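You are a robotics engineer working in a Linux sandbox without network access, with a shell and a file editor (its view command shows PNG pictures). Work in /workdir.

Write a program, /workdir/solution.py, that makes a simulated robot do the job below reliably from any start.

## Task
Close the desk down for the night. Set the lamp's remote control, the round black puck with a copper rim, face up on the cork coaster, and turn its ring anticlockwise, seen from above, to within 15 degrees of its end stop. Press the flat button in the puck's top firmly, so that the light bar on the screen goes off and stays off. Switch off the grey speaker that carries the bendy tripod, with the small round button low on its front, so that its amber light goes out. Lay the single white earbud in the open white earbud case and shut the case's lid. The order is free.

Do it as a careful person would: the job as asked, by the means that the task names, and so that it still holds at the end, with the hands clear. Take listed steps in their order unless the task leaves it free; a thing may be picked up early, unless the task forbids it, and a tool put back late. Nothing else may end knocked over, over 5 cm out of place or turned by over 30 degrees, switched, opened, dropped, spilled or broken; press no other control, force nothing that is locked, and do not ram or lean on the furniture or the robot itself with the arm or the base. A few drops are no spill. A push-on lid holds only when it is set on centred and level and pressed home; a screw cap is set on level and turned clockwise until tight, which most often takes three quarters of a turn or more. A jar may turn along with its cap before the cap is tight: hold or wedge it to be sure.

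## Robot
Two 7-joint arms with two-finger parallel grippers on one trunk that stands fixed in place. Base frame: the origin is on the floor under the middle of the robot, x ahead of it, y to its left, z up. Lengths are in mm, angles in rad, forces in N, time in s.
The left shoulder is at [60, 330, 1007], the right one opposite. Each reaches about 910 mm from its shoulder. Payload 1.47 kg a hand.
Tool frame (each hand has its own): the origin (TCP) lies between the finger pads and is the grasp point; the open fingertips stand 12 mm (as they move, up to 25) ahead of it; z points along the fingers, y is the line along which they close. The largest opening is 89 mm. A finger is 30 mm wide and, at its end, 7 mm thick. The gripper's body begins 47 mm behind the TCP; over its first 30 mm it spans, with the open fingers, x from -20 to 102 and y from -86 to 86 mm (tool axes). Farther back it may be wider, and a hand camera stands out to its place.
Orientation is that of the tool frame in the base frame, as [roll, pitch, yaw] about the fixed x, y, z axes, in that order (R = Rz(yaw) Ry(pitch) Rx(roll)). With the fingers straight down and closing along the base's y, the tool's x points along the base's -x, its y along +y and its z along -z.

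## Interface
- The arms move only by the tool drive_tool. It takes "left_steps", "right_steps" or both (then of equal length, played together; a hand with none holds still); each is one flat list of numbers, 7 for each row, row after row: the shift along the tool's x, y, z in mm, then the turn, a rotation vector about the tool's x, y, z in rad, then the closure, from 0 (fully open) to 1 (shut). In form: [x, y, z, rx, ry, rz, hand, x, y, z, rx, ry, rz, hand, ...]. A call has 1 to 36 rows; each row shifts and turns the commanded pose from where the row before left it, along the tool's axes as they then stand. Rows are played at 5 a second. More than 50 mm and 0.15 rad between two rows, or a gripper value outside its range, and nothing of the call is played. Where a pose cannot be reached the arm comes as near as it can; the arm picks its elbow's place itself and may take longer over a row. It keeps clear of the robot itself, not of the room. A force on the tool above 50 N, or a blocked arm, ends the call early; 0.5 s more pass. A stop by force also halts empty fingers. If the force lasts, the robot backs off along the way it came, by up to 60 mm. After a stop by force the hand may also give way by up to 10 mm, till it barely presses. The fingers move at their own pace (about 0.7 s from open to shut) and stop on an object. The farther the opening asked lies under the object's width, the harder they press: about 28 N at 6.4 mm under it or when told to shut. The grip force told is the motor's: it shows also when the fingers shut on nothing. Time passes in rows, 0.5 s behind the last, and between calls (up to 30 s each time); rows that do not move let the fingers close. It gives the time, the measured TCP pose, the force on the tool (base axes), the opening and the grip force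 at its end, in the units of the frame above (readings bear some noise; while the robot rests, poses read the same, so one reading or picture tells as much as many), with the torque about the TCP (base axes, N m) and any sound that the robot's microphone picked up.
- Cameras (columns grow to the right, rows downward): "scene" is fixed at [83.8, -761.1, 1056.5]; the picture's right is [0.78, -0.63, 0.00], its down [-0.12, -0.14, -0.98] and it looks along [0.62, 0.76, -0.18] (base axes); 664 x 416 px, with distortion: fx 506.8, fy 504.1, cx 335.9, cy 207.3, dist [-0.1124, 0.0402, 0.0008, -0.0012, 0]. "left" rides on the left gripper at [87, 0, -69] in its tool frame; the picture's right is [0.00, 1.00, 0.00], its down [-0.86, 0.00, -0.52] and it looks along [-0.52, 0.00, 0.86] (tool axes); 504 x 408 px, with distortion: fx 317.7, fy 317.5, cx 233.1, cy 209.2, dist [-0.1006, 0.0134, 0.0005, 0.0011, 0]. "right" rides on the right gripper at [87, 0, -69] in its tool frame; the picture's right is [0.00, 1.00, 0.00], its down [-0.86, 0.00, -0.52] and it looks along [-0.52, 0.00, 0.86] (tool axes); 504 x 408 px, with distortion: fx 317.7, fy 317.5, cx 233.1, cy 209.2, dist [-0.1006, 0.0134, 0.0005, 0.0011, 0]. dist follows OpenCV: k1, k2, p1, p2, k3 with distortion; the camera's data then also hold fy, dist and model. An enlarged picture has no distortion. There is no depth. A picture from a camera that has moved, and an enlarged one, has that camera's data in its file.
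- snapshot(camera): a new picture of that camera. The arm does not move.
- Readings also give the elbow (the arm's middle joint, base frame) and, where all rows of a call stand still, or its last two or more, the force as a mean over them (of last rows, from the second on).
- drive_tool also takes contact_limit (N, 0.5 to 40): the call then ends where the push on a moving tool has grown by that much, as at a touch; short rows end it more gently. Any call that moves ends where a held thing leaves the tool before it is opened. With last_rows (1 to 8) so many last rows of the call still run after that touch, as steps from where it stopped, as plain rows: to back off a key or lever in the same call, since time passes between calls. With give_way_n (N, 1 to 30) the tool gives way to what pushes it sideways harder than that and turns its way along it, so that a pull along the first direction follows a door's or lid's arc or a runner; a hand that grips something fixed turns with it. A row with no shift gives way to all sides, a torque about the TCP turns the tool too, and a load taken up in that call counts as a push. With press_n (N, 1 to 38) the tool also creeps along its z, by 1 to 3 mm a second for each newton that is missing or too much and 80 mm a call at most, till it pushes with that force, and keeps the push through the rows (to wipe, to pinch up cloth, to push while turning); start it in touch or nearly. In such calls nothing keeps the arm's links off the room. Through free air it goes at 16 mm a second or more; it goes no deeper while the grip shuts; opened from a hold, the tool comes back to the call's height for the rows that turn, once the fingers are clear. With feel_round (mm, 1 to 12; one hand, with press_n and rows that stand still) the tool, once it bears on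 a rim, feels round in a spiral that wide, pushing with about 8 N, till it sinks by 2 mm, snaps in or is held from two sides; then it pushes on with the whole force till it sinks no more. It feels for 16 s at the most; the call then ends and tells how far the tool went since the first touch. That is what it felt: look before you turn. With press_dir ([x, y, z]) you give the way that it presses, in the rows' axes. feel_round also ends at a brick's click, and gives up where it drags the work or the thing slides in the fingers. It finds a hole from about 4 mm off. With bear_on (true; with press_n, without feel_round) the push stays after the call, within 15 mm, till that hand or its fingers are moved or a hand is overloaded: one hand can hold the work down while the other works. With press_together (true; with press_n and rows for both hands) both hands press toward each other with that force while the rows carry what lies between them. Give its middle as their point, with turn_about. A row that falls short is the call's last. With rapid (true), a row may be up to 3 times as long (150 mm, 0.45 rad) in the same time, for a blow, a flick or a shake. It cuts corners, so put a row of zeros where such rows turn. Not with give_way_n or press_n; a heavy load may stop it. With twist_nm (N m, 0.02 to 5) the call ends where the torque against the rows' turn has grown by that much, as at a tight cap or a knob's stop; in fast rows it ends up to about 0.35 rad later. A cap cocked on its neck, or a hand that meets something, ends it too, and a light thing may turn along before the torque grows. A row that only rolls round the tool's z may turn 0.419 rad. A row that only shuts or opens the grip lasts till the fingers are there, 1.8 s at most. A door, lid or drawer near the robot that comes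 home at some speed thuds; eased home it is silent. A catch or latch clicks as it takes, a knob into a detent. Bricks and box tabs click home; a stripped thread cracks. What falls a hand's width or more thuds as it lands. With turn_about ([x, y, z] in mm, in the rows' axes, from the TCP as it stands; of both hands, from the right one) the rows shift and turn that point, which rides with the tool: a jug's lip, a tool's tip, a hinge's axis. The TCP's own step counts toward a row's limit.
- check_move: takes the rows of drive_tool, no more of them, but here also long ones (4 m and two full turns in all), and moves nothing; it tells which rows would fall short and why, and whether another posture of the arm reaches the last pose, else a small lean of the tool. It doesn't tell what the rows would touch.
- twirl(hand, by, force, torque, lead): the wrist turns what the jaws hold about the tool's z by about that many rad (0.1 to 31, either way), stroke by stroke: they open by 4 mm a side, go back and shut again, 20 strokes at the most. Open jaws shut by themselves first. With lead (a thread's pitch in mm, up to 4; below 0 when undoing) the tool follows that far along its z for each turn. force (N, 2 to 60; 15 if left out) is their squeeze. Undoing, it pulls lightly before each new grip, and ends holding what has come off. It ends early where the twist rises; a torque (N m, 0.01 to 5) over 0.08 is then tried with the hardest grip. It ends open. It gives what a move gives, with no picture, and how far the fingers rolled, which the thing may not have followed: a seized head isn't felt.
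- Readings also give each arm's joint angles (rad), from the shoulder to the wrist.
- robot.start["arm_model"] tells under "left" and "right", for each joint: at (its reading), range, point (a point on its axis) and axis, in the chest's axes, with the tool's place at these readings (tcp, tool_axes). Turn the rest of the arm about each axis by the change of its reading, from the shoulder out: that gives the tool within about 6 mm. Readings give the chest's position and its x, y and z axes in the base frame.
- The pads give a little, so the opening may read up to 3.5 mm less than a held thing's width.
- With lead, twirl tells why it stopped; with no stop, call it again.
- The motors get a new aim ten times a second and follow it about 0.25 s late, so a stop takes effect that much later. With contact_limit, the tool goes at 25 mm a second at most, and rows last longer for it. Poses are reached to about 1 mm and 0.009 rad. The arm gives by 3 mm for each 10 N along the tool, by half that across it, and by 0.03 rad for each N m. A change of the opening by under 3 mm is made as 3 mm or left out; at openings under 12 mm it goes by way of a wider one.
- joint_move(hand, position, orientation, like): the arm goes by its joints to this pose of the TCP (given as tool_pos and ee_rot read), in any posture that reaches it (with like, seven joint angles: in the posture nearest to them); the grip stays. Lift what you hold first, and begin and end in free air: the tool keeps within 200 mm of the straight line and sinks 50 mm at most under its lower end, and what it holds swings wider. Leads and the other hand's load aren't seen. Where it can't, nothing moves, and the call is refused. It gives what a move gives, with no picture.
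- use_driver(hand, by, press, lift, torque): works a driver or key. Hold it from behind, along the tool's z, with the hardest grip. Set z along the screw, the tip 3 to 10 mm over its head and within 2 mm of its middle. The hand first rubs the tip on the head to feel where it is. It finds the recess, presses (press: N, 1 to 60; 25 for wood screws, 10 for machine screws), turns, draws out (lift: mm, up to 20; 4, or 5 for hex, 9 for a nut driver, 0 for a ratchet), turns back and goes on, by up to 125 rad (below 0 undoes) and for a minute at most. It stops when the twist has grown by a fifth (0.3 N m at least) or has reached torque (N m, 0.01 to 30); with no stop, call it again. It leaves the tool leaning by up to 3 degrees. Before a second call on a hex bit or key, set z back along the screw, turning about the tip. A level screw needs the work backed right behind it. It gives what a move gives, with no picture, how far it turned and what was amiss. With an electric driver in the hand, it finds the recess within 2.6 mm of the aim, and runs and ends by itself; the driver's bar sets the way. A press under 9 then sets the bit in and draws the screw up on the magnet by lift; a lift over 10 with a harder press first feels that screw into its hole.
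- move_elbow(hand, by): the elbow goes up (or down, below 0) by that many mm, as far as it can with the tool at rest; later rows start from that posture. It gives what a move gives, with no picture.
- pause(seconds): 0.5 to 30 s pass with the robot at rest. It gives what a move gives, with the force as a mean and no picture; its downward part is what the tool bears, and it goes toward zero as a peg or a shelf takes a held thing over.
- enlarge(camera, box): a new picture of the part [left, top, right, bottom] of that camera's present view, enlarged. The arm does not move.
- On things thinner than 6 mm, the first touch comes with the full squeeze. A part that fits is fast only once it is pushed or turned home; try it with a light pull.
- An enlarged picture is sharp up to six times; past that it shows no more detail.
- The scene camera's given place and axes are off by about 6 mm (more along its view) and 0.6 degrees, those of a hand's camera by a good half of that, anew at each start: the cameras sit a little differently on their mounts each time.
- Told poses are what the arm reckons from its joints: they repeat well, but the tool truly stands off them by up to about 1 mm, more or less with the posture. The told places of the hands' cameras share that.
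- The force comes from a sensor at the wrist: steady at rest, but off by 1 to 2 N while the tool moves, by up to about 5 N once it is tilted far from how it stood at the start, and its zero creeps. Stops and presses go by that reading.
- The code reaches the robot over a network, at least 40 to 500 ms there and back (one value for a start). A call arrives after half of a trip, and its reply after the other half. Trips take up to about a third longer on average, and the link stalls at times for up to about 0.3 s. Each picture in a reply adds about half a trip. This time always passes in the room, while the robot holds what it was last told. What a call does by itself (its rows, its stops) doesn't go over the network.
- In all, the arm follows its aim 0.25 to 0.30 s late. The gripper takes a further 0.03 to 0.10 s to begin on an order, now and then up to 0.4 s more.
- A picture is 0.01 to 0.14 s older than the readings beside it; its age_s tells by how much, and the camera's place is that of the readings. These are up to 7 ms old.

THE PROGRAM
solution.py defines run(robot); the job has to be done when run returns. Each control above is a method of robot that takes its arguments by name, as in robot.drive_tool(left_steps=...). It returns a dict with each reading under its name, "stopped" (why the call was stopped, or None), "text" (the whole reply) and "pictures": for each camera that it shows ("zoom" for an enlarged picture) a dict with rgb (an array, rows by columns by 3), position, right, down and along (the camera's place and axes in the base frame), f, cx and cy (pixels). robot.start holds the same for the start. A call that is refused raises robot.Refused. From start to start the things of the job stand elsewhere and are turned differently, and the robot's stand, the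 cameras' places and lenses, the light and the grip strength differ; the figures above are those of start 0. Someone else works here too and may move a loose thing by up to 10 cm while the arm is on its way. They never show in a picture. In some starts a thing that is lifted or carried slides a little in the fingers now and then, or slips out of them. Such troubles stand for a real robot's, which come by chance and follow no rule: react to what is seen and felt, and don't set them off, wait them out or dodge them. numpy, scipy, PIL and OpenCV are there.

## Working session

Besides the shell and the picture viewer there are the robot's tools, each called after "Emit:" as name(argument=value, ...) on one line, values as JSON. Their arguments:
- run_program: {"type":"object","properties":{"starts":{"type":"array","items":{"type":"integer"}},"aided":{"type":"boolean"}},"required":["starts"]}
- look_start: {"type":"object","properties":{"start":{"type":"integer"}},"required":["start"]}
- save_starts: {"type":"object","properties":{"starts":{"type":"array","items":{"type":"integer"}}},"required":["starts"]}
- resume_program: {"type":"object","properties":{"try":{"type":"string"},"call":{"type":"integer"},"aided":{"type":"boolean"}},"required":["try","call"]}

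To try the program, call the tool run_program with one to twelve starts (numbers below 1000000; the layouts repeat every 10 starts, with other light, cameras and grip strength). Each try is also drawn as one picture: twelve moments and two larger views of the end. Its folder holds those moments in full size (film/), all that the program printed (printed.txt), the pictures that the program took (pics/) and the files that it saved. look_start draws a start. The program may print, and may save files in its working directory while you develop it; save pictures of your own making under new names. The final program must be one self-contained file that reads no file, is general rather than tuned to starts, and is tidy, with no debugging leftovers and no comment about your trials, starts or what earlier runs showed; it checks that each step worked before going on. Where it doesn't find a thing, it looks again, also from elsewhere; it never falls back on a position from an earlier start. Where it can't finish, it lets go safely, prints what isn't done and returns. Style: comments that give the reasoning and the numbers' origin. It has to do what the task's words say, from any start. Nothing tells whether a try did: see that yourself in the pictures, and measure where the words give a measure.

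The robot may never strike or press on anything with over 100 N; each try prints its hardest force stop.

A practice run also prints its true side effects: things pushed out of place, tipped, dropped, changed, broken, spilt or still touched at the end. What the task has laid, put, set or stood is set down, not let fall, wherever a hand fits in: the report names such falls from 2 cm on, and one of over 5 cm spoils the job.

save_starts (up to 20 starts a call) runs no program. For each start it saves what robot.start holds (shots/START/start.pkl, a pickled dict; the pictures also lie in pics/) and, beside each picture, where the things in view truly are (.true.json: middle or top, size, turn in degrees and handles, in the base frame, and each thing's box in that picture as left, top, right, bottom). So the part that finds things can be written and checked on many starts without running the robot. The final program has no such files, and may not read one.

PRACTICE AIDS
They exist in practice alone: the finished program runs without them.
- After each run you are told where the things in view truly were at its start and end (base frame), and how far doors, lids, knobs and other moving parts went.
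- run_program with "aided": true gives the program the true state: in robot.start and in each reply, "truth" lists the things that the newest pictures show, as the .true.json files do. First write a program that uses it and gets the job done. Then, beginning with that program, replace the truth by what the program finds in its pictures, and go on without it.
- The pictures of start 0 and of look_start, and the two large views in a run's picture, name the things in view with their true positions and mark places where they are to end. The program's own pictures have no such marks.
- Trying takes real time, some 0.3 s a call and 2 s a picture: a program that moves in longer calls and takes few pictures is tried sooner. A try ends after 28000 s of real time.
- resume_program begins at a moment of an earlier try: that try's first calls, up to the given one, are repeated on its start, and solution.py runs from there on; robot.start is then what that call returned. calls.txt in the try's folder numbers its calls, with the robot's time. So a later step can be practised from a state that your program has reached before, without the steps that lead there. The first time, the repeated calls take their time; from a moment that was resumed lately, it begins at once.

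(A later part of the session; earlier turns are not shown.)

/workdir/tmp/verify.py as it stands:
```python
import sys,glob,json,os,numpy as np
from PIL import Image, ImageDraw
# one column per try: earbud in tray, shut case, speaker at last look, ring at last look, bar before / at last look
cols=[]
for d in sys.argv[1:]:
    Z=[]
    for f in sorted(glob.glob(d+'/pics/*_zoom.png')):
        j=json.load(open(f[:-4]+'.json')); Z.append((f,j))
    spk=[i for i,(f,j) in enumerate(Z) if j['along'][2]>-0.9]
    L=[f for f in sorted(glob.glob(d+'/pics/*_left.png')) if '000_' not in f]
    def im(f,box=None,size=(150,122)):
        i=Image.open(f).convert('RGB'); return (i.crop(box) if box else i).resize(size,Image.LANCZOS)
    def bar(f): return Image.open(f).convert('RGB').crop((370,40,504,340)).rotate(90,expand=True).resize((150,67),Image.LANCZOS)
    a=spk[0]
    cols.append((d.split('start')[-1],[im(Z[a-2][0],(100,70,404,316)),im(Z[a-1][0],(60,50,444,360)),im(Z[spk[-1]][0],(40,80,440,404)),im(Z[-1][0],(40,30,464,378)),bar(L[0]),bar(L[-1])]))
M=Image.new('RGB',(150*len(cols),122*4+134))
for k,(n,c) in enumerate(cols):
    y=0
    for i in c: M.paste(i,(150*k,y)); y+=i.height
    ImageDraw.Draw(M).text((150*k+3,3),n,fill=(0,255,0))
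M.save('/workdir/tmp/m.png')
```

Emit:
run_program(starts=[120,3141,27182,16183,514,70715,866,99997,4448,612349])

```text
start 120: the program ran to its end; ended at 225 s after 153 calls; force stops 0; side effects: none; picture: runs/025_start120/film.png
truly, at the start (base frame, mm): lamp controller middle [560.0, -120.0, 771.0], turned -90.0 degrees; coaster middle [570.0, 20.0, 766.0], turned -90.0 degrees; brightness ring middle [560.0, -120.0, 787.0], turned to 150.0 degrees (shut 0.0, open 180.0); lamp button middle [560.0, -120.0, 794.0], slid to -0.0 (shut 0.0, open 2.0); bench speaker power button middle [771.0, -368.0, 920.0], slid to -0.0 (shut 0.0, open 2.0); earbud middle [533.0, -199.0, 768.0], turned 68.0 degrees; earbud case middle [628.0, -354.0, 767.0], turned 173.0 degrees; earbud case lid middle [624.0, -387.0, 795.0], turned to 100.0 degrees (shut 0.0, open 105.0); paper towel middle [540.0, 177.0, 768.0], its own corners [[470.0, 132.0, 760.0], [490.0, 118.0, 784.0], [588.0, 108.0, 768.0], [569.0, 105.0, 763.0]], 53% lying open; second ctrl key middle [688.0, 44.0, 774.0], slid to -0.0 (shut 0.0, open 1.0); menu key middle [683.0, 72.0, 774.0], slid to -0.0 (shut 0.0, open 1.0); left key middle [693.0, 17.0, 774.0], slid to -0.0 (shut 0.0, open 1.0); down key middle [697.0, -2.0, 774.0], slid to -0.0 (shut 0.0, open 1.0); second alt key middle [678.0, 97.0, 774.0], slid to -0.0 (shut 0.0, open 1.0); right key middle [701.0, -20.0, 774.0], slid to -0.0 (shut 0.0, open 1.0); second shift key middle [706.0, 55.0, 775.0], slid to -0.0 (shut 0.0, open 1.0)
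truly, at the end (base frame, mm): lamp controller middle [572.0, 20.0, 777.0], turned -85.0 degrees; coaster middle [571.0, 20.0, 766.0], turned -90.0 degrees; brightness ring middle [572.0, 20.0, 793.0], turned to 0.0 degrees (shut 0.0, open 180.0); lamp button middle [572.0, 20.0, 800.0], slid to -0.0 (shut 0.0, open 2.0); bench speaker power button middle [770.0, -367.0, 920.0], slid to -0.0 (shut 0.0, open 2.0); earbud case middle [628.0, -361.0, 767.0], turned 174.0 degrees; earbud case lid middle [628.0, -361.0, 780.0], turned to -0.0 degrees (shut 0.0, open 105.0); ctrl key middle [641.0, 283.0, 774.0], slid to -0.0 (shut 0.0, open 1.0); fn key middle [646.0, 258.0, 774.0], slid to -0.0 (shut 0.0, open 1.0); shift key middle [662.0, 280.0, 775.0], slid to -0.0 (shut 0.0, open 1.0); paper towel middle [540.0, 177.0, 768.0], its own corners [[470.0, 132.0, 760.0], [490.0, 118.0, 784.0], [588.0, 108.0, 768.0], [569.0, 105.0, 763.0]], 53% lying open; alt key middle [650.0, 235.0, 774.0], slid to -0.0 (shut 0.0, open 1.0); caps key middle [681.0, 288.0, 776.0], slid to -0.0 (shut 0.0, open 1.0); z key middle [668.0, 250.0, 775.0], slid to -0.0 (shut 0.0, open 1.0); a key middle [686.0, 263.0, 776.0], slid to -0.0 (shut 0.0, open 1.0); x key middle [671.0, 232.0, 775.0], slid to -0.0 (shut 0.0, open 1.0)
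truly, parts that move: brightness ring turns from 0 (shut) to 180 (open) degrees: 150 at the start, -0 to 150 on the way, 0 at the end; lamp button slides from 0 (shut) to 2 (open) mm: -0 at the start, -0 to 2 on the way, -0 at the end; bench speaker power button slides from 0 (shut) to 2 (open) mm: -0 at the start, -0 to 1 on the way, -0 at the end; earbud case lid turns from 0 (shut) to 105 (open) degrees: 100 at the start, -0 to 100.1 on the way, -0 at the end; second ctrl key slides from 0 (shut) to 1 (open) mm: -0 at the start, -0 to -0 on the way, -0 at the end; menu key slides from 0 (shut) to 1 (open) mm: -0 at the start, -0 to -0 on the way, -0 at the end; left key slides from 0 (shut) to 1 (open) mm: -0 at the start, -0 to -0 on the way, -0 at the end; down key slides from 0 (shut) to 1 (open) mm: -0 at the start, -0 to -0 on the way, -0 at the end
The desk is closed down.

start 3141: the program ran to its end; ended at 234 s after 151 calls; force stops 0; side effects: none; picture: runs/025_start3141/film.png
truly, at the start (base frame, mm): lamp controller middle [647.0, -81.0, 771.0], turned 1.0 degrees; coaster middle [670.0, 20.0, 766.0], turned -90.0 degrees; brightness ring middle [647.0, -81.0, 787.0], turned to 150.0 degrees (shut 0.0, open 180.0); lamp button middle [647.0, -81.0, 794.0], slid to -0.0 (shut 0.0, open 2.0); bench speaker power button middle [871.0, -368.0, 920.0], slid to -0.0 (shut 0.0, open 2.0); earbud middle [646.0, -176.0, 768.0], turned -89.0 degrees; earbud case middle [690.0, -373.0, 767.0], turned -131.0 degrees; earbud case lid middle [715.0, -394.0, 795.0], turned to 100.0 degrees (shut 0.0, open 105.0); paper towel middle [640.0, 177.0, 768.0], its own corners [[570.0, 132.0, 760.0], [590.0, 118.0, 784.0], [688.0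, 108.0, 768.0], [669.0, 105.0, 763.0]], 53% lying open; charging cable middle [650.0, -393.0, 713.0]
truly, at the end (base frame, mm): lamp controller middle [673.0, 21.0, 777.0], turned 5.0 degrees; coaster middle [671.0, 20.0, 766.0], turned -90.0 degrees; brightness ring middle [673.0, 21.0, 793.0], turned to 0.0 degrees (shut 0.0, open 180.0); lamp button middle [673.0, 21.0, 800.0], slid to -0.0 (shut 0.0, open 2.0); bench speaker power button middle [870.0, -367.0, 920.0], slid to -0.0 (shut 0.0, open 2.0); earbud case middle [690.0, -373.0, 767.0], turned -131.0 degrees; earbud case lid middle [690.0, -373.0, 780.0], turned to -0.0 degrees (shut 0.0, open 105.0); paper towel middle [640.0, 177.0, 768.0], its own corners [[570.0, 132.0, 760.0], [590.0, 118.0, 784.0], [688.0, 108.0, 768.0], [669.0, 105.0, 763.0]], 53% lying open; ctrl key middle [741.0, 283.0, 774.0], slid to -0.0 (shut 0.0, open 1.0); fn key middle [746.0, 258.0, 774.0], slid to -0.0 (shut 0.0, open 1.0); shift key middle [762.0, 280.0, 775.0], slid to -0.0 (shut 0.0, open 1.0); alt key middle [750.0, 235.0, 774.0], slid to -0.0 (shut 0.0, open 1.0); z key middle [768.0, 250.0, 775.0], slid to -0.0 (shut 0.0, open 1.0); caps key middle [781.0, 288.0, 776.0], slid to -0.0 (shut 0.0, open 1.0); x key middle [771.0, 232.0, 775.0], slid to -0.0 (shut 0.0, open 1.0); a key middle [786.0, 263.0, 776.0], slid to -0.0 (shut 0.0, open 1.0)
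truly, parts that move: brightness ring turns from 0 (shut) to 180 (open) degrees: 150 at the start, -0 to 150 on the way, 0 at the end; lamp button slides from 0 (shut) to 2 (open) mm: -0 at the start, -0 to 2 on the way, -0 at the end; bench speaker power button slides from 0 (shut) to 2 (open) mm: -0 at the start, -0 to 1.9 on the way, -0 at the end; earbud case lid turns from 0 (shut) to 105 (open) degrees: 100 at the start, -0 to 100.1 on the way, -0 at the end; ctrl key slides from 0 (shut) to 1 (open) mm: -0 at the start, -0 to -0 on the way, -0 at the end; shift key slides from 0 (shut) to 1 (open) mm: -0 at the start, -0 to -0 on the way, -0 at the end; c key slides from 0 (shut) to 1 (open) mm: -0 at the start, -0 to -0 on the way, -0 at the end; d key slides from 0 (shut) to 1 (open) mm: -0 at the start, -0 to -0 on the way, -0 at the end
The desk is closed down.

start 27182: the program ran to its end; ended at 230 s after 154 calls; force stops 0; side effects: none; picture: runs/025_start27182/film.png
truly, at the start (base frame, mm): lamp controller middle [661.0, -82.0, 771.0], turned -180.0 degrees; coaster middle [670.0, 20.0, 766.0], turned -90.0 degrees; brightness ring middle [661.0, -82.0, 787.0], turned to 150.0 degrees (shut 0.0, open 180.0); lamp button middle [661.0, -82.0, 794.0], slid to -0.0 (shut 0.0, open 2.0); bench speaker power button middle [871.0, -368.0, 920.0], slid to -0.0 (shut 0.0, open 2.0); earbud middle [637.0, -194.0, 768.0], turned -6.0 degrees; earbud case middle [712.0, -351.0, 767.0], turned 152.0 degrees; earbud case lid middle [697.0, -380.0, 795.0], turned to 100.0 degrees (shut 0.0, open 105.0); charging cable middle [650.0, -393.0, 713.0]; paper towel middle [640.0, 177.0, 768.0], its own corners [[570.0, 132.0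, 760.0], [590.0, 118.0, 784.0], [688.0, 108.0, 768.0], [669.0, 105.0, 763.0]], 53% lying open
truly, at the end (base frame, mm): lamp controller middle [673.0, 20.0, 777.0], turned -175.0 degrees; coaster middle [671.0, 20.0, 766.0], turned -89.0 degrees; brightness ring middle [673.0, 20.0, 793.0], turned to 0.0 degrees (shut 0.0, open 180.0); lamp button middle [673.0, 20.0, 800.0], slid to -0.0 (shut 0.0, open 2.0); bench speaker power button middle [870.0, -367.0, 920.0], slid to -0.0 (shut 0.0, open 2.0); earbud case middle [712.0, -351.0, 767.0], turned 153.0 degrees; earbud case lid middle [712.0, -351.0, 780.0], turned to -0.0 degrees (shut 0.0, open 105.0); paper towel middle [640.0, 177.0, 768.0], its own corners [[570.0, 132.0, 760.0], [590.0, 118.0, 784.0], [688.0, 108.0, 768.0], [669.0, 105.0, 763.0]], 53% lying open; ctrl key middle [741.0, 283.0, 774.0], slid to -0.0 (shut 0.0, open 1.0); fn key middle [746.0, 258.0, 774.0], slid to -0.0 (shut 0.0, open 1.0); shift key middle [762.0, 280.0, 775.0], slid to -0.0 (shut 0.0, open 1.0); alt key middle [750.0, 235.0, 774.0], slid to -0.0 (shut 0.0, open 1.0); floss pick middle [689.0, 510.0, 764.0], turned 146.0 degrees; z key middle [768.0, 250.0, 775.0], slid to -0.0 (shut 0.0, open 1.0); caps key middle [781.0, 288.0, 776.0], slid to -0.0 (shut 0.0, open 1.0); x key middle [771.0, 232.0, 775.0], slid to -0.0 (shut 0.0, open 1.0)
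truly, parts that move: brightness ring turns from 0 (shut) to 180 (open) degrees: 150 at the start, -0 to 150 on the way, 0 at the end; lamp button slides from 0 (shut) to 2 (open) mm: -0 at the start, -0 to 2 on the way, -0 at the end; bench speaker power button slides from 0 (shut) to 2 (open) mm: -0 at the start, -0 to 0.9 on the way, -0 at the end; earbud case lid turns from 0 (shut) to 105 (open) degrees: 100 at the start, -0 to 100.1 on the way, -0 at the end; ctrl key slides from 0 (shut) to 1 (open) mm: -0 at the start, -0 to -0 on the way, -0 at the end; fn key slides from 0 (shut) to 1 (open) mm: -0 at the start, -0 to -0 on the way, -0 at the end; shift key slides from 0 (shut) to 1 (open) mm: -0 at the start, -0 to -0 on the way, -0 at the end; alt key slides from 0 (shut) to 1 (open) mm: -0 at the start, -0 to -0 on the way, -0 at the end
The desk is closed down.

start 16183: the program ran to its end; ended at 232 s after 151 calls; force stops 0; side effects: none; picture: runs/025_start16183/film.png
truly, at the start (base frame, mm): lamp controller middle [597.0, -123.0, 771.0], turned 167.0 degrees; coaster middle [620.0, 20.0, 766.0], turned -90.0 degrees; brightness ring middle [597.0, -123.0, 787.0], turned to 150.0 degrees (shut 0.0, open 180.0); lamp button middle [597.0, -123.0, 794.0], slid to -0.0 (shut 0.0, open 2.0); bench speaker power button middle [821.0, -368.0, 920.0], slid to -0.0 (shut 0.0, open 2.0); earbud middle [658.0, -205.0, 768.0], turned 112.0 degrees; earbud case middle [569.0, -330.0, 767.0], turned 99.0 degrees; earbud case lid middle [537.0, -335.0, 795.0], turned to 100.0 degrees (shut 0.0, open 105.0); paper towel middle [590.0, 177.0, 768.0], its own corners [[520.0, 132.0, 760.0], [540.0, 118.0, 784.0], [638.0,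 108.0, 768.0], [619.0, 105.0, 763.0]], 53% lying open; second ctrl key middle [738.0, 44.0, 774.0], slid to -0.0 (shut 0.0, open 1.0); menu key middle [733.0, 72.0, 774.0], slid to -0.0 (shut 0.0, open 1.0); left key middle [743.0, 17.0, 774.0], slid to -0.0 (shut 0.0, open 1.0); down key middle [747.0, -2.0, 774.0], slid to -0.0 (shut 0.0, open 1.0); second alt key middle [728.0, 97.0, 774.0], slid to -0.0 (shut 0.0, open 1.0); right key middle [751.0, -20.0, 774.0], slid to -0.0 (shut 0.0, open 1.0); keypad zero key middle [757.0, -52.0, 774.0], slid to -0.0 (shut 0.0, open 1.0)
truly, at the end (base frame, mm): lamp controller middle [622.0, 19.0, 777.0], turned 170.0 degrees; coaster middle [620.0, 19.0, 766.0], turned -90.0 degrees; brightness ring middle [622.0, 19.0, 793.0], turned to 0.0 degrees (shut 0.0, open 180.0); lamp button middle [622.0, 19.0, 800.0], slid to -0.0 (shut 0.0, open 2.0); bench speaker power button middle [820.0, -367.0, 919.0], slid to -0.0 (shut 0.0, open 2.0); earbud case middle [569.0, -330.0, 767.0], turned 99.0 degrees; earbud case lid middle [569.0, -330.0, 780.0], turned to -0.0 degrees (shut 0.0, open 105.0); paper towel middle [590.0, 177.0, 768.0], its own corners [[520.0, 132.0, 760.0], [540.0, 118.0, 784.0], [638.0, 108.0, 768.0], [619.0, 105.0, 763.0]], 53% lying open; ctrl key middle [691.0, 283.0, 774.0], slid to -0.0 (shut 0.0, open 1.0); fn key middle [696.0, 258.0, 774.0], slid to -0.0 (shut 0.0, open 1.0); shift key middle [712.0, 280.0, 775.0], slid to -0.0 (shut 0.0, open 1.0); alt key middle [700.0, 235.0, 774.0], slid to -0.0 (shut 0.0, open 1.0); z key middle [718.0, 250.0, 775.0], slid to -0.0 (shut 0.0, open 1.0); caps key middle [731.0, 288.0, 776.0], slid to -0.0 (shut 0.0, open 1.0); x key middle [721.0, 232.0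, 775.0], slid to -0.0 (shut 0.0, open 1.0); a key middle [736.0, 263.0, 776.0], slid to -0.0 (shut 0.0, open 1.0)
truly, parts that move: brightness ring turns from 0 (shut) to 180 (open) degrees: 150 at the start, -0 to 150.1 on the way, 0 at the end; lamp button slides from 0 (shut) to 2 (open) mm: -0 at the start, -0 to 2 on the way, -0 at the end; bench speaker power button slides from 0 (shut) to 2 (open) mm: -0 at the start, -0 to 1.6 on the way, -0 at the end; earbud case lid turns from 0 (shut) to 105 (open) degrees: 100 at the start, -0 to 100.1 on the way, -0 at the end; second ctrl key slides from 0 (shut) to 1 (open) mm: -0 at the start, -0 to -0 on the way, -0 at the end; menu key slides from 0 (shut) to 1 (open) mm: -0 at the start, -0 to -0 on the way, -0 at the end; left key slides from 0 (shut) to 1 (open) mm: -0 at the start, -0 to -0 on the way, -0 at the end; down key slides from 0 (shut) to 1 (open) mm: -0 at the start, -0 to -0 on the way, -0 at the end
The desk is closed down.

start 514: the program ran to its end; ended at 198 s after 151 calls; force stops 0; side effects: none; picture: runs/025_start514/film.png
truly, at the start (base frame, mm): lamp controller middle [637.0, -160.0, 771.0], turned 93.0 degrees; coaster middle [670.0, -30.0, 766.0], turned -90.0 degrees; brightness ring middle [637.0, -160.0, 787.0], turned to 150.0 degrees (shut 0.0, open 180.0); lamp button middle [637.0, -160.0, 794.0], slid to -0.0 (shut 0.0, open 2.0); bench speaker power button middle [871.0, -418.0, 920.0], slid to -0.0 (shut 0.0, open 2.0); earbud middle [732.0, -262.0, 768.0], turned 61.0 degrees; earbud case middle [696.0, -407.0, 767.0], turned -113.0 degrees; earbud case lid middle [726.0, -420.0, 795.0], turned to 100.0 degrees (shut 0.0, open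 105.0); paper towel middle [640.0, 127.0, 768.0], its own corners [[570.0, 82.0, 760.0], [590.0, 68.0, 784.0], [688.0, 58.0, 768.0], [669.0, 55.0, 763.0]], 53% lying open; second alt key middle [778.0, 47.0, 774.0], slid to -0.0 (shut 0.0, open 1.0); menu key middle [783.0, 22.0, 774.0], slid to -0.0 (shut 0.0, open 1.0); second ctrl key middle [788.0, -6.0, 774.0], slid to -0.0 (shut 0.0, open 1.0); space key middle [764.0, 116.0, 774.0], slid to -0.0 (shut 0.0, open 1.0); left key middle [793.0, -33.0, 774.0], slid to -0.0 (shut 0.0, open 1.0); desk mat middle [759.0, 112.0, 761.0], turned -90.0 degrees; stop key middle [797.0, 53.0, 775.0], slid to -0.0 (shut 0.0, open 1.0)
truly, at the end (base frame, mm): lamp controller middle [672.0, -30.0, 777.0], turned 97.0 degrees; coaster middle [672.0, -30.0, 766.0], turned -90.0 degrees; brightness ring middle [672.0, -30.0, 793.0], turned to 0.0 degrees (shut 0.0, open 180.0); lamp button middle [672.0, -30.0, 800.0], slid to -0.0 (shut 0.0, open 2.0); bench speaker power button middle [870.0, -417.0, 920.0], slid to -0.0 (shut 0.0, open 2.0); earbud case middle [696.0, -407.0, 767.0], turned -113.0 degrees; earbud case lid middle [696.0, -407.0, 780.0], turned to -0.0 degrees (shut 0.0, open 105.0); floss pick middle [689.0, 460.0, 764.0], turned 146.0 degrees; paper towel middle [640.0, 127.0, 768.0], its own corners [[570.0, 82.0, 760.0], [590.0, 68.0, 784.0], [688.0, 58.0, 768.0], [669.0, 55.0, 763.0]], 53% lying open; ctrl key middle [741.0, 233.0, 774.0], slid to -0.0 (shut 0.0, open 1.0); floss pick middle [706.0, 492.0, 764.0], turned 148.0 degrees; fn key middle [746.0, 208.0, 774.0], slid to -0.0 (shut 0.0, open 1.0); shift key middle [762.0, 230.0, 775.0], slid to -0.0 (shut 0.0, open 1.0); alt key middle [750.0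, 185.0, 774.0], slid to -0.0 (shut 0.0, open 1.0); caps key middle [781.0, 238.0, 776.0], slid to -0.0 (shut 0.0, open 1.0); cable cover middle [798.0, 393.0, 778.0], turned -95.0 degrees
truly, parts that move: brightness ring turns from 0 (shut) to 180 (open) degrees: 150 at the start, -0 to 150.1 on the way, 0 at the end; lamp button slides from 0 (shut) to 2 (open) mm: -0 at the start, -0 to 1.9 on the way, -0 at the end; bench speaker power button slides from 0 (shut) to 2 (open) mm: -0 at the start, -0 to 1 on the way, -0 at the end; earbud case lid turns from 0 (shut) to 105 (open) degrees: 100 at the start, -0 to 100.1 on the way, -0 at the end; second alt key slides from 0 (shut) to 1 (open) mm: -0 at the start, -0 to -0 on the way, -0 at the end; menu key slides from 0 (shut) to 1 (open) mm: -0 at the start, -0 to -0 on the way, -0 at the end; second ctrl key slides from 0 (shut) to 1 (open) mm: -0 at the start, -0 to -0 on the way, -0 at the end; space key slides from 0 (shut) to 1 (open) mm: -0 at the start, -0 to -0 on the way, -0 at the end
The desk is closed down.

start 70715: the program ran to its end; ended at 208 s after 155 calls; force stops 0; side effects: none; picture: runs/025_start70715/film.png
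truly, at the start (base frame, mm): lamp controller middle [599.0, -112.0, 771.0], turned 148.0 degrees; coaster middle [620.0, 20.0, 766.0], turned -90.0 degrees; brightness ring middle [599.0, -112.0, 787.0], turned to 150.0 degrees (shut 0.0, open 180.0); lamp button middle [599.0, -112.0, 794.0], slid to -0.0 (shut 0.0, open 2.0); bench speaker power button middle [821.0, -368.0, 920.0], slid to -0.0 (shut 0.0, open 2.0); earbud middle [601.0, -208.0, 768.0], turned 176.0 degrees; earbud case middle [576.0, -337.0, 767.0], turned -101.0 degrees; earbud case lid middle [608.0, -343.0, 795.0], turned to 100.0 degrees (shut 0.0, open 105.0)
truly, at the end (base frame, mm): lamp controller middle [623.0, 21.0, 777.0], turned 153.0 degrees; coaster middle [621.0, 20.0, 766.0], turned -89.0 degrees; brightness ring middle [623.0, 21.0, 793.0], turned to 0.0 degrees (shut 0.0, open 180.0); lamp button middle [623.0, 21.0, 800.0], slid to -0.0 (shut 0.0, open 2.0); bench speaker power button middle [820.0, -367.0, 919.0], slid to -0.0 (shut 0.0, open 2.0); earbud case middle [576.0, -338.0, 767.0], turned -101.0 degrees; earbud case lid middle [576.0, -338.0, 780.0], turned to -0.0 degrees (shut 0.0, open 105.0); paper towel middle [590.0, 177.0, 768.0], its own corners [[520.0, 132.0, 760.0], [540.0, 118.0, 784.0], [638.0, 108.0, 768.0], [619.0, 105.0, 763.0]], 53% lying open; ctrl key middle [691.0, 283.0, 774.0], slid to -0.0 (shut 0.0, open 1.0); fn key middle [696.0, 258.0, 774.0], slid to -0.0 (shut 0.0, open 1.0); shift key middle [712.0, 280.0, 775.0], slid to -0.0 (shut 0.0, open 1.0); alt key middle [700.0, 235.0, 774.0], slid to -0.0 (shut 0.0, open 1.0); z key middle [718.0, 250.0, 775.0], slid to -0.0 (shut 0.0, open 1.0); caps key middle [731.0, 288.0, 776.0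], slid to -0.0 (shut 0.0, open 1.0); x key middle [721.0, 232.0, 775.0], slid to -0.0 (shut 0.0, open 1.0); a key middle [736.0, 263.0, 776.0], slid to -0.0 (shut 0.0, open 1.0)
truly, parts that move: brightness ring turns from 0 (shut) to 180 (open) degrees: 150 at the start, -0 to 150 on the way, 0 at the end; lamp button slides from 0 (shut) to 2 (open) mm: -0 at the start, -0 to 2 on the way, -0 at the end; bench speaker power button slides from 0 (shut) to 2 (open) mm: -0 at the start, -0 to 1.3 on the way, -0 at the end; earbud case lid turns from 0 (shut) to 105 (open) degrees: 100 at the start, -0 to 100.1 on the way, -0 at the end; fn key slides from 0 (shut) to 1 (open) mm: -0 at the start, -0 to -0 on the way, -0 at the end; shift key slides from 0 (shut) to 1 (open) mm: -0 at the start, -0 to -0 on the way, -0 at the end; alt key slides from 0 (shut) to 1 (open) mm: -0 at the start, -0 to -0 on the way, -0 at the end; z key slides from 0 (shut) to 1 (open) mm: -0 at the start, -0 to -0 on the way, -0 at the end
The desk is closed down.

start 866: the program ran to its end; ended at 223 s after 173 calls; force stops 0; side effects: none; picture: runs/025_start866/film.png
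truly, at the start (base frame, mm): lamp controller middle [643.0, -187.0, 771.0], turned 13.0 degrees; coaster middle [670.0, -30.0, 766.0], turned -90.0 degrees; brightness ring middle [643.0, -187.0, 787.0], turned to 150.0 degrees (shut 0.0, open 180.0); lamp button middle [643.0, -187.0, 794.0], slid to -0.0 (shut 0.0, open 2.0); bench speaker power button middle [871.0, -418.0, 920.0], slid to -0.0 (shut 0.0, open 2.0); earbud middle [726.0, -228.0, 768.0], turned 162.0 degrees; earbud case middle [694.0, -369.0, 767.0], turned 114.0 degrees; earbud case lid middle [664.0, -383.0, 795.0], turned to 100.0 degrees (shut 0.0, open 105.0); charging cable middle [650.0, -442.0, 713.0]
truly, at the end (base frame, mm): lamp controller middle [673.0, -29.0, 777.0], turned 16.0 degrees; coaster middle [671.0, -29.0, 766.0], turned -90.0 degrees; brightness ring middle [673.0, -29.0, 793.0], turned to 0.0 degrees (shut 0.0, open 180.0); lamp button middle [673.0, -29.0, 800.0], slid to -0.0 (shut 0.0, open 2.0); earbud case middle [695.0, -369.0, 767.0], turned 115.0 degrees; earbud case lid middle [695.0, -369.0, 780.0], turned to -0.0 degrees (shut 0.0, open 105.0); floss pick middle [689.0, 460.0, 764.0], turned 146.0 degrees; paper towel middle [640.0, 127.0, 768.0], its own corners [[570.0, 82.0, 760.0], [590.0, 68.0, 784.0], [688.0, 58.0, 768.0], [669.0, 55.0, 763.0]], 53% lying open; ctrl key middle [741.0, 233.0, 774.0], slid to -0.0 (shut 0.0, open 1.0); fn key middle [746.0, 208.0, 774.0], slid to -0.0 (shut 0.0, open 1.0); shift key middle [762.0, 230.0, 775.0], slid to -0.0 (shut 0.0, open 1.0); alt key middle [750.0, 185.0, 774.0], slid to -0.0 (shut 0.0, open 1.0); caps key middle [781.0, 238.0, 776.0], slid to -0.0 (shut 0.0, open 1.0); cable cover middle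 [798.0, 393.0, 778.0], turned -95.0 degrees; z key middle [768.0, 200.0, 775.0], slid to -0.0 (shut 0.0, open 1.0); a key middle [786.0, 213.0, 776.0], slid to -0.0 (shut 0.0, open 1.0)
truly, parts that move: brightness ring turns from 0 (shut) to 180 (open) degrees: 150 at the start, -0 to 150.5 on the way, 0 at the end; lamp button slides from 0 (shut) to 2 (open) mm: -0 at the start, -0 to 2 on the way, -0 at the end; bench speaker power button slides from 0 (shut) to 2 (open) mm: -0 at the start, -0 to 1.4 on the way, -0 at the end; earbud case lid turns from 0 (shut) to 105 (open) degrees: 100 at the start, 0 to 100.1 on the way, -0 at the end; ctrl key slides from 0 (shut) to 1 (open) mm: -0 at the start, -0 to -0 on the way, -0 at the end; fn key slides from 0 (shut) to 1 (open) mm: -0 at the start, -0 to -0 on the way, -0 at the end; shift key slides from 0 (shut) to 1 (open) mm: -0 at the start, -0 to -0 on the way, -0 at the end; alt key slides from 0 (shut) to 1 (open) mm: -0 at the start, -0 to -0 on the way, -0 at the end
The desk is closed down.

start 99997: the program ran to its end; ended at 207 s after 152 calls; force stops 0; side effects: none; picture: runs/025_start99997/film.png
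truly, at the start (base frame, mm): lamp controller middle [560.0, -120.0, 771.0], turned -90.0 degrees; coaster middle [570.0, 20.0, 766.0], turned -90.0 degrees; brightness ring middle [560.0, -120.0, 787.0], turned to 150.0 degrees (shut 0.0, open 180.0); lamp button middle [560.0, -120.0, 794.0], slid to -0.0 (shut 0.0, open 2.0); bench speaker power button middle [770.0, -368.0, 920.0], slid to -0.0 (shut 0.0, open 2.0); earbud middle [530.0, -199.0, 768.0], turned -37.0 degrees; earbud case middle [535.0, -265.0, 770.0], turned -50.0 degrees; earbud case lid middle [560.0, -243.0, 795.0], turned to 93.1 degrees (shut 0.0, open 105.0); paper towel middle [540.0, 177.0, 768.0], its own corners [[470.0, 132.0, 760.0], [490.0, 118.0, 784.0], [588.0, 108.0, 768.0], [569.0, 105.0, 763.0]], 53% lying open; second ctrl key middle [688.0, 44.0, 774.0], slid to -0.0 (shut 0.0, open 1.0); left key middle [693.0, 17.0, 774.0], slid to -0.0 (shut 0.0, open 1.0); menu key middle [683.0, 72.0, 774.0], slid to -0.0 (shut 0.0, open 1.0); down key middle [697.0, -2.0, 774.0], slid to -0.0 (shut 0.0, open 1.0); second alt key middle [678.0, 97.0, 774.0], slid to -0.0 (shut 0.0, open 1.0); right key middle [701.0, -20.0, 774.0], slid to -0.0 (shut 0.0, open 1.0); second shift key middle [706.0, 55.0, 775.0], slid to -0.0 (shut 0.0, open 1.0)
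truly, at the end (base frame, mm): lamp controller middle [572.0, 20.0, 777.0], turned -85.0 degrees; coaster middle [571.0, 19.0, 766.0], turned -89.0 degrees; brightness ring middle [572.0, 20.0, 793.0], turned to 0.0 degrees (shut 0.0, open 180.0); lamp button middle [572.0, 20.0, 800.0], slid to -0.0 (shut 0.0, open 2.0); bench speaker power button middle [770.0, -367.0, 920.0], slid to -0.0 (shut 0.0, open 2.0); earbud case middle [535.0, -265.0, 769.0], turned -52.0 degrees; earbud case lid middle [535.0, -264.0, 783.0], turned to -0.0 degrees (shut 0.0, open 105.0); ctrl key middle [641.0, 283.0, 774.0], slid to -0.0 (shut 0.0, open 1.0); fn key middle [646.0, 258.0, 774.0], slid to -0.0 (shut 0.0, open 1.0); shift key middle [662.0, 280.0, 775.0], slid to -0.0 (shut 0.0, open 1.0); paper towel middle [540.0, 177.0, 768.0], its own corners [[470.0, 132.0, 760.0], [490.0, 118.0, 784.0], [588.0, 108.0, 768.0], [569.0, 105.0, 763.0]], 53% lying open; alt key middle [650.0, 235.0, 774.0], slid to -0.0 (shut 0.0, open 1.0); caps key middle [681.0, 288.0, 776.0], slid to -0.0 (shut 0.0, open 1.0); z key middle [668.0, 250.0, 775.0], slid to -0.0 (shut 0.0, open 1.0); a key middle [686.0, 263.0, 776.0], slid to -0.0 (shut 0.0, open 1.0); x key middle [671.0, 232.0, 775.0], slid to -0.0 (shut 0.0, open 1.0)
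truly, parts that move: brightness ring turns from 0 (shut) to 180 (open) degrees: 150 at the start, -0 to 150 on the way, 0 at the end; lamp button slides from 0 (shut) to 2 (open) mm: -0 at the start, -0 to 2 on the way, -0 at the end; bench speaker power button slides from 0 (shut) to 2 (open) mm: -0 at the start, -0 to 1 on the way, -0 at the end; earbud case lid turns from 0 (shut) to 105 (open) degrees: 93.1 at the start, 0 to 93.2 on the way, -0 at the end; second ctrl key slides from 0 (shut) to 1 (open) mm: -0 at the start, -0 to -0 on the way, -0 at the end; left key slides from 0 (shut) to 1 (open) mm: -0 at the start, -0 to -0 on the way, -0 at the end; menu key slides from 0 (shut) to 1 (open) mm: -0 at the start, -0 to -0 on the way, -0 at the end; down key slides from 0 (shut) to 1 (open) mm: -0 at the start, -0 to -0 on the way, -0 at the end
The desk is closed down.

start 4448: the program ran to its end; ended at 207 s after 152 calls; force stops 0; side effects: none; picture: runs/025_start4448/film.png
truly, at the start (base frame, mm): lamp controller middle [540.0, -170.0, 771.0], turned 3.0 degrees; coaster middle [547.0, -14.0, 766.0], turned 90.0 degrees; brightness ring middle [540.0, -170.0, 787.0], turned to 150.0 degrees (shut 0.0, open 180.0); lamp button middle [540.0, -170.0, 794.0], slid to -0.0 (shut 0.0, open 2.0); bench speaker power button middle [770.0, -368.0, 920.0], slid to -0.0 (shut 0.0, open 2.0); earbud middle [643.0, -177.0, 768.0], turned -88.0 degrees; earbud case middle [593.0, -304.0, 767.0], turned -147.0 degrees; earbud case lid middle [611.0, -331.0, 795.0], turned to 100.1 degrees (shut 0.0, open 105.0); side tripod leg end middle [811.0, -441.0, 1155.0], turned to -0.0 degrees (shut 0.0, open 60.0); charging cable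 middle [550.0, -392.0, 713.0]; side tripod leg middle [838.0, -397.0, 1198.0], turned to 0.0 degrees (shut 0.0, open 60.0)
truly, at the end (base frame, mm): lamp controller middle [547.0, -13.0, 777.0], turned 8.0 degrees; coaster middle [547.0, -14.0, 766.0], turned 90.0 degrees; brightness ring middle [547.0, -13.0, 793.0], turned to 0.0 degrees (shut 0.0, open 180.0); lamp button middle [547.0, -13.0, 800.0], slid to -0.0 (shut 0.0, open 2.0); bench speaker power button middle [770.0, -367.0, 919.0], slid to -0.0 (shut 0.0, open 2.0); earbud case middle [594.0, -303.0, 767.0], turned -147.0 degrees; earbud case lid middle [594.0, -303.0, 780.0], turned to -0.0 degrees (shut 0.0, open 105.0); ctrl key middle [641.0, 283.0, 774.0], slid to -0.0 (shut 0.0, open 1.0); fn key middle [646.0, 258.0, 774.0], slid to -0.0 (shut 0.0, open 1.0); shift key middle [662.0, 280.0, 775.0], slid to -0.0 (shut 0.0, open 1.0); paper towel middle [540.0, 177.0, 768.0], its own corners [[470.0, 132.0, 760.0], [490.0, 118.0, 784.0], [588.0, 108.0, 768.0], [569.0, 105.0, 763.0]], 53% lying open; alt key middle [650.0, 235.0, 774.0], slid to -0.0 (shut 0.0, open 1.0); caps key middle [681.0, 288.0, 776.0], slid to -0.0 (shut 0.0, open 1.0); z key middle [668.0, 250.0, 775.0], slid to -0.0 (shut 0.0, open 1.0); a key middle [686.0, 263.0, 776.0], slid to -0.0 (shut 0.0, open 1.0); x key middle [671.0, 232.0, 775.0], slid to -0.0 (shut 0.0, open 1.0)
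truly, parts that move: brightness ring turns from 0 (shut) to 180 (open) degrees: 150 at the start, 0 to 150 on the way, 0 at the end; lamp button slides from 0 (shut) to 2 (open) mm: -0 at the start, -0 to 2 on the way, -0 at the end; bench speaker power button slides from 0 (shut) to 2 (open) mm: -0 at the start, -0 to 1.1 on the way, -0 at the end; earbud case lid turns from 0 (shut) to 105 (open) degrees: 100.1 at the start, -0 to 100.1 on the way, -0 at the end; side tripod leg end turns from 0 (shut) to 60 (open) degrees: -0 at the start, -0 to -0 on the way, -0 at the end; side tripod leg turns from 0 (shut) to 60 (open) degrees: 0 at the start, 0 to 0 on the way, 0 at the end; ctrl key slides from 0 (shut) to 1 (open) mm: -0 at the start, -0 to -0 on the way, -0 at the end; fn key slides from 0 (shut) to 1 (open) mm: -0 at the start, -0 to -0 on the way, -0 at the end
The desk is closed down.

start 612349: the program ran to its end; ended at 244 s after 150 calls; force stops 0; side effects: none; picture: runs/025_start612349/film.png
truly, at the start (base frame, mm): lamp controller middle [549.0, -165.0, 771.0], turned 26.0 degrees; coaster middle [570.0, 20.0, 766.0], turned -90.0 degrees; brightness ring middle [549.0, -165.0, 787.0], turned to 150.0 degrees (shut 0.0, open 180.0); lamp button middle [549.0, -165.0, 794.0], slid to -0.0 (shut 0.0, open 2.0); bench speaker power button middle [770.0, -368.0, 920.0], slid to -0.0 (shut 0.0, open 2.0); earbud middle [535.0, -57.0, 768.0], turned -116.0 degrees; earbud case middle [601.0, -301.0, 767.0], turned -166.0 degrees; earbud case lid middle [609.0, -333.0, 795.0], turned to 100.0 degrees (shut 0.0, open 105.0); paper towel middle [540.0, 177.0, 768.0], its own corners [[470.0, 132.0, 760.0], [490.0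, 118.0, 784.0], [588.0, 108.0, 768.0], [569.0, 105.0, 763.0]], 53% lying open; left key middle [693.0, 17.0, 774.0], slid to -0.0 (shut 0.0, open 1.0); second ctrl key middle [688.0, 44.0, 774.0], slid to -0.0 (shut 0.0, open 1.0); down key middle [697.0, -2.0, 774.0], slid to -0.0 (shut 0.0, open 1.0); menu key middle [683.0, 72.0, 774.0], slid to -0.0 (shut 0.0, open 1.0); right key middle [701.0, -20.0, 774.0], slid to -0.0 (shut 0.0, open 1.0); second alt key middle [678.0, 97.0, 774.0], slid to -0.0 (shut 0.0, open 1.0); keypad zero key middle [707.0, -52.0, 774.0], slid to -0.0 (shut 0.0, open 1.0)
truly, at the end (base frame, mm): lamp controller middle [571.0, 21.0, 777.0], turned 31.0 degrees; coaster middle [571.0, 20.0, 766.0], turned -90.0 degrees; brightness ring middle [571.0, 21.0, 793.0], turned to 0.0 degrees (shut 0.0, open 180.0); lamp button middle [571.0, 21.0, 800.0], slid to -0.0 (shut 0.0, open 2.0); bench speaker power button middle [770.0, -367.0, 920.0], slid to -0.0 (shut 0.0, open 2.0); earbud case middle [603.0, -302.0, 767.0], turned -166.0 degrees; earbud case lid middle [603.0, -302.0, 780.0], turned to -0.0 degrees (shut 0.0, open 105.0); ctrl key middle [641.0, 283.0, 774.0], slid to -0.0 (shut 0.0, open 1.0); fn key middle [646.0, 258.0, 774.0], slid to -0.0 (shut 0.0, open 1.0); shift key middle [662.0, 280.0, 775.0], slid to -0.0 (shut 0.0, open 1.0); paper towel middle [540.0, 177.0, 768.0], its own corners [[470.0, 132.0, 760.0], [490.0, 118.0, 784.0], [588.0, 108.0, 768.0], [569.0, 105.0, 763.0]], 53% lying open; alt key middle [650.0, 235.0, 774.0], slid to -0.0 (shut 0.0, open 1.0); caps key middle [681.0, 288.0, 776.0], slid to -0.0 (shut 0.0, open 1.0); z key middle [668.0, 250.0, 775.0], slid to -0.0 (shut 0.0, open 1.0);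 a key middle [686.0, 263.0, 776.0], slid to -0.0 (shut 0.0, open 1.0); x key middle [671.0, 232.0, 775.0], slid to -0.0 (shut 0.0, open 1.0)
truly, parts that move: brightness ring turns from 0 (shut) to 180 (open) degrees: 150 at the start, -0 to 150.3 on the way, 0 at the end; lamp button slides from 0 (shut) to 2 (open) mm: -0 at the start, -0 to 2 on the way, -0 at the end; bench speaker power button slides from 0 (shut) to 2 (open) mm: -0 at the start, -0 to 1.2 on the way, -0 at the end; earbud case lid turns from 0 (shut) to 105 (open) degrees: 100 at the start, -0 to 100.1 on the way, -0 at the end; left key slides from 0 (shut) to 1 (open) mm: -0 at the start, -0 to -0 on the way, -0 at the end; second ctrl key slides from 0 (shut) to 1 (open) mm: -0 at the start, -0 to -0 on the way, -0 at the end; down key slides from 0 (shut) to 1 (open) mm: -0 at the start, -0 to -0 on the way, -0 at the end; menu key slides from 0 (shut) to 1 (open) mm: -0 at the start, -0 to -0 on the way, -0 at the end
The desk is closed down.
```

```bash
cd /workdir && python3 tmp/verify.py runs/025_start* && ls runs/025_start866/pics | tr '\n' ' ' && echo && ls runs/025_start514/pics | tr '\n' ' ' && echo && cut -c1-150 runs/025_start866/calls.txt | sed -n 20,125p
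```

```text
000_left.json 000_left.png 000_right.json 000_right.png 000_scene.json 000_scene.png 005_right.json 005_right.png 008_right.json 008_right.png 010_right.json 010_right.png 013_right.json 013_right.png 015_right.json 015_right.png 018_right.json 018_right.png 020_right.json 020_right.png 022_right.json 022_right.png 025_right.json 025_right.png 026_zoom.json 026_zoom.png 031_right.json 031_right.png 032_zoom.json 032_zoom.png 037_right.json 037_right.png 044_right.json 044_right.png 047_right.json 047_right.png 049_right.json 049_right.png 060_right.json 060_right.png 061_zoom.json 061_zoom.png 065_right.json 065_right.png 076_right.json 076_right.png 077_zoom.json 077_zoom.png 082_right.json 082_right.png 083_zoom.json 083_zoom.png 097_right.json 097_right.png 098_zoom.json 098_zoom.png 102_right.json 102_right.png 103_zoom.json 103_zoom.png 106_right.json 106_right.png 107_zoom.json 107_zoom.png 110_right.json 110_right.png 121_right.json 121_right.png 123_right.json 123_right.png 124_zoom.json 124_zoom.png 126_right.json 126_right.png 127_zoom.json 127_zoom.png 131_right.json 131_right.png 145_right.json 145_right.png 146_zoom.json 146_zoom.png 147_right.json 147_right.png 148_zoom.json 148_zoom.png 149_right.json 149_right.png 150_zoom.json 150_zoom.png 153_right.json 153_right.png 164_right.json 164_right.png 165_zoom.json 165_zoom.png 166_right.json 166_right.png 167_zoom.json 167_zoom.png 171_right.json 171_right.png 174_left.json 174_left.png 181_left.json 181_left.png 186_right.json 186_right.png 187_zoom.json 187_zoom.png 192_right.json 192_right.png 193_zoom.json 193_zoom.png 195_right.json 195_right.png 196_zoom.json 196_zoom.png 198_right.json 198_right.png 199_zoom.json 199_zoom.png 200_left.json 200_left.png 
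000_left.json 000_left.png 000_right.json 000_right.png 000_scene.json 000_scene.png 005_right.json 005_right.png 008_right.json 008_right.png 010_right.json 010_right.png 013_right.json 013_right.png 015_right.json 015_right.png 018_right.json 018_right.png 021_right.json 021_right.png 025_right.json 025_right.png 028_right.json 028_right.png 029_zoom.json 029_zoom.png 031_right.json 031_right.png 032_zoom.json 032_zoom.png 037_right.json 037_right.png 045_right.json 045_right.png 047_right.json 047_right.png 050_right.json 050_right.png 061_right.json 061_right.png 062_zoom.json 062_zoom.png 068_right.json 068_right.png 080_right.json 080_right.png 081_zoom.json 081_zoom.png 085_right.json 085_right.png 086_zoom.json 086_zoom.png 100_right.json 100_right.png 101_zoom.json 101_zoom.png 105_right.json 105_right.png 107_zoom.json 107_zoom.png 109_right.json 109_right.png 110_zoom.json 110_zoom.png 113_right.json 113_right.png 127_right.json 127_right.png 128_zoom.json 128_zoom.png 129_right.json 129_right.png 130_zoom.json 130_zoom.png 131_right.json 131_right.png 132_zoom.json 132_zoom.png 135_right.json 135_right.png 146_right.json 146_right.png 147_zoom.json 147_zoom.png 148_right.json 148_right.png 149_zoom.json 149_zoom.png 151_right.json 151_right.png 154_left.json 154_left.png 161_left.json 161_left.png 166_right.json 166_right.png 167_zoom.json 167_zoom.png 172_right.json 172_right.png 173_zoom.json 173_zoom.png 174_right.json 174_right.png 175_zoom.json 175_zoom.png 176_right.json 176_right.png 177_zoom.json 177_zoom.png 178_left.json 178_left.png 
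20 39.2 s snapshot
21 40.4 s enlarge
22 42.3 s drive_tool
23 43.9 s drive_tool
24 44.6 s drive_tool
25 44.7 s snapshot
26 45.0 s enlarge
27 47.7 s joint_move
28 48.6 s drive_tool
29 49.8 s drive_tool
30 49.9 s snapshot
31 53.5 s drive_tool
32 55.6 s drive_tool
33 56.4 s drive_tool
34 57.4 s drive_tool
35 58.4 s drive_tool
36 58.4 s snapshot
37 61.2 s drive_tool
38 61.3 s snapshot
39 64.1 s drive_tool
40 64.2 s snapshot
41 67.7 s drive_tool
42 68.4 s drive_tool
43 69.4 s drive_tool
44 70.4 s drive_tool
45 72.0 s drive_tool
46 73.1 s drive_tool
47 75.0 s joint_move
48 76.4 s drive_tool
49 76.5 s snapshot
50 77.7 s enlarge
51 79.7 s joint_move
52 80.7 s drive_tool
53 80.8 s snapshot
54 82.8 s drive_tool
55 84.6 s drive_tool
56 89.4 s drive_tool
57 91.3 s drive_tool
58 92.5 s drive_tool
59 93.7 s drive_tool
60 95.6 s joint_move
61 97.0 s drive_tool
62 97.0 s snapshot
63 97.2 s enlarge
64 99.6 s joint_move
65 100.3 s drive_tool
66 101.5 s drive_tool
67 101.6 s snapshot
68 101.7 s enlarge
69 103.0 s drive_tool
70 106.0 s drive_tool
71 109.6 s drive_tool
72 110.4 s drive_tool
73 111.2 s drive_tool
74 111.9 s drive_tool
75 112.7 s drive_tool
76 113.5 s drive_tool
77 114.7 s drive_tool
78 116.4 s drive_tool
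79 117.8 s drive_tool
80 117.8 s snapshot
81 117.9 s enlarge
82 119.0 s drive_tool
83 121.3 s joint_move
84 122.4 s drive_tool
85 122.5 s snapshot
86 122.7 s enlarge
87 124.3 s drive_tool
88 124.3 s snapshot
89 124.5 s enlarge
90 126.6 s joint_move
91 127.5 s drive_tool
92 127.6 s snapshot
93 131.0 s drive_tool
94 132.7 s drive_tool
95 134.5 s drive_tool
96 135.5 s drive_tool
97 136.5 s drive_tool
98 137.7 s drive_tool
99 139.5 s joint_move
100 140.9 s drive_tool
101 140.9 s snapshot
102 142.0 s drive_tool
103 142.1 s snapshot
104 142.2 s enlarge
105 143.9 s drive_tool
106 144.0 s snapshot
107 144.1 s enlarge
108 146.2 s joint_move
109 147.2 s drive_tool
110 147.3 s snapshot
111 150.7 s drive_tool
112 152.2 s drive_tool
113 155.4 s drive_tool
114 156.9 s drive_tool
115 160.6 s drive_tool
116 162.1 s drive_tool
117 163.1 s drive_tool
118 164.1 s drive_tool
119 165.3 s drive_tool
120 166.5 s drive_tool
121 168.3 s joint_move
122 168.4 s snapshot
123 168.5 s enlarge
124 168.6 s snapshot
125 168.8 s enlarge
```

View /workdir/tmp/m.png

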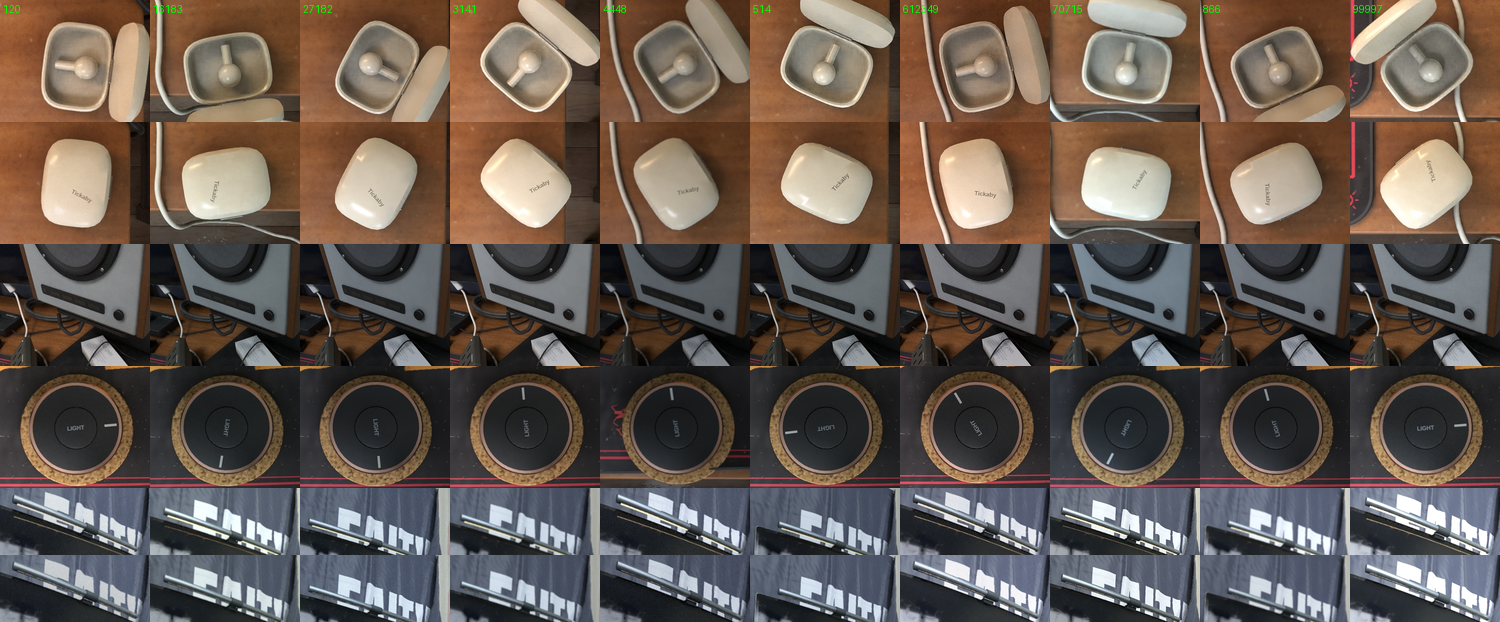

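```bash
cd /workdir && cat tmp/mont.py; cat tmp/rp.py; ls runs/025_start866 runs/025_start866/film
```

```text
import sys
from PIL import Image
out=sys.argv[1]; n=int(sys.argv[2]); sc=float(sys.argv[3]); fs=sys.argv[4:]
ims=[Image.open(f).convert('RGB') for f in fs]
ims=[i.resize((int(i.width*sc),int(i.height*sc)),Image.LANCZOS) if sc!=1 else i for i in ims]
w=max(i.width for i in ims);h=max(i.height for i in ims)
M=Image.new('RGB',(w*n,h*((len(ims)+n-1)//n)))
for k,i in enumerate(ims): M.paste(i,((k%n)*w,(k//n)*h))
M.save(out)
"""offline replay helpers for debug runs"""
import re,glob,json,os,numpy as np
from PIL import Image
import sol
from sol import *
def pic(f):
    p=json.load(open(f[:-4]+'.json')); p['rgb']=np.array(Image.open(f).convert('RGB')); return p
def pose_of(p):
    al,dn,rt=(np.array(p[x]) for x in('along','down','right'))
    R=np.c_[-0.516*al-0.8565*dn,rt,0.8565*al-0.516*dn]; return np.array(p['position'])-R@[87,0,-69],R
def view(f,m,w=88.8):
    p=pic(f)
    if 'zoom' in f: return View(p,m)
    pos,R=pose_of(p)
    return View(p,m,[pos+s@R.T for s in finger_solids(w)])
def num(f): return int(os.path.basename(f)[:3])
def rights(d): return [f for f in sorted(glob.glob(d+'/pics/*_right.png')) if num(f)>0]
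def zooms(d): return sorted(glob.glob(d+'/pics/*_zoom.png'))
def mount(d):
    f='/workdir/tmp/mnt_'+os.path.basename(d)+'.npy'
    if os.path.exists(f): return np.load(f)
    m,_=calibrate([view(f,np.zeros(6)) for f in rights(d)[:8]]); np.save(f,m); return m
def founds(d,prefix,shape):
    out=[]
    for l in open(glob.glob(d+'/**/debug.txt',recursive=True)[0] if glob.glob(d+'/**/debug.txt',recursive=True) else d+'/printed.txt'):
        k=re.match(re.escape(prefix)+r' \['+shape.name+r' \[([^\]]*)\] (-?\d+) s=(\S+)\]',l)
        if k: out.append(Found(shape,np.array(k[1].split(),float),float(k[2])*DEG,float(k[3])))
    return out
runs/025_start866:
calls.txt
film
film.png
pics
printed.txt
solution.py

runs/025_start866/film:
00_0s.png
01_20s.png
02_39s.png
03_56s.png
04_73s.png
05_89s.png
06_110s.png
07_123s.png
08_147s.png
09_175s.png
10_195s.png
11_223s.png
```

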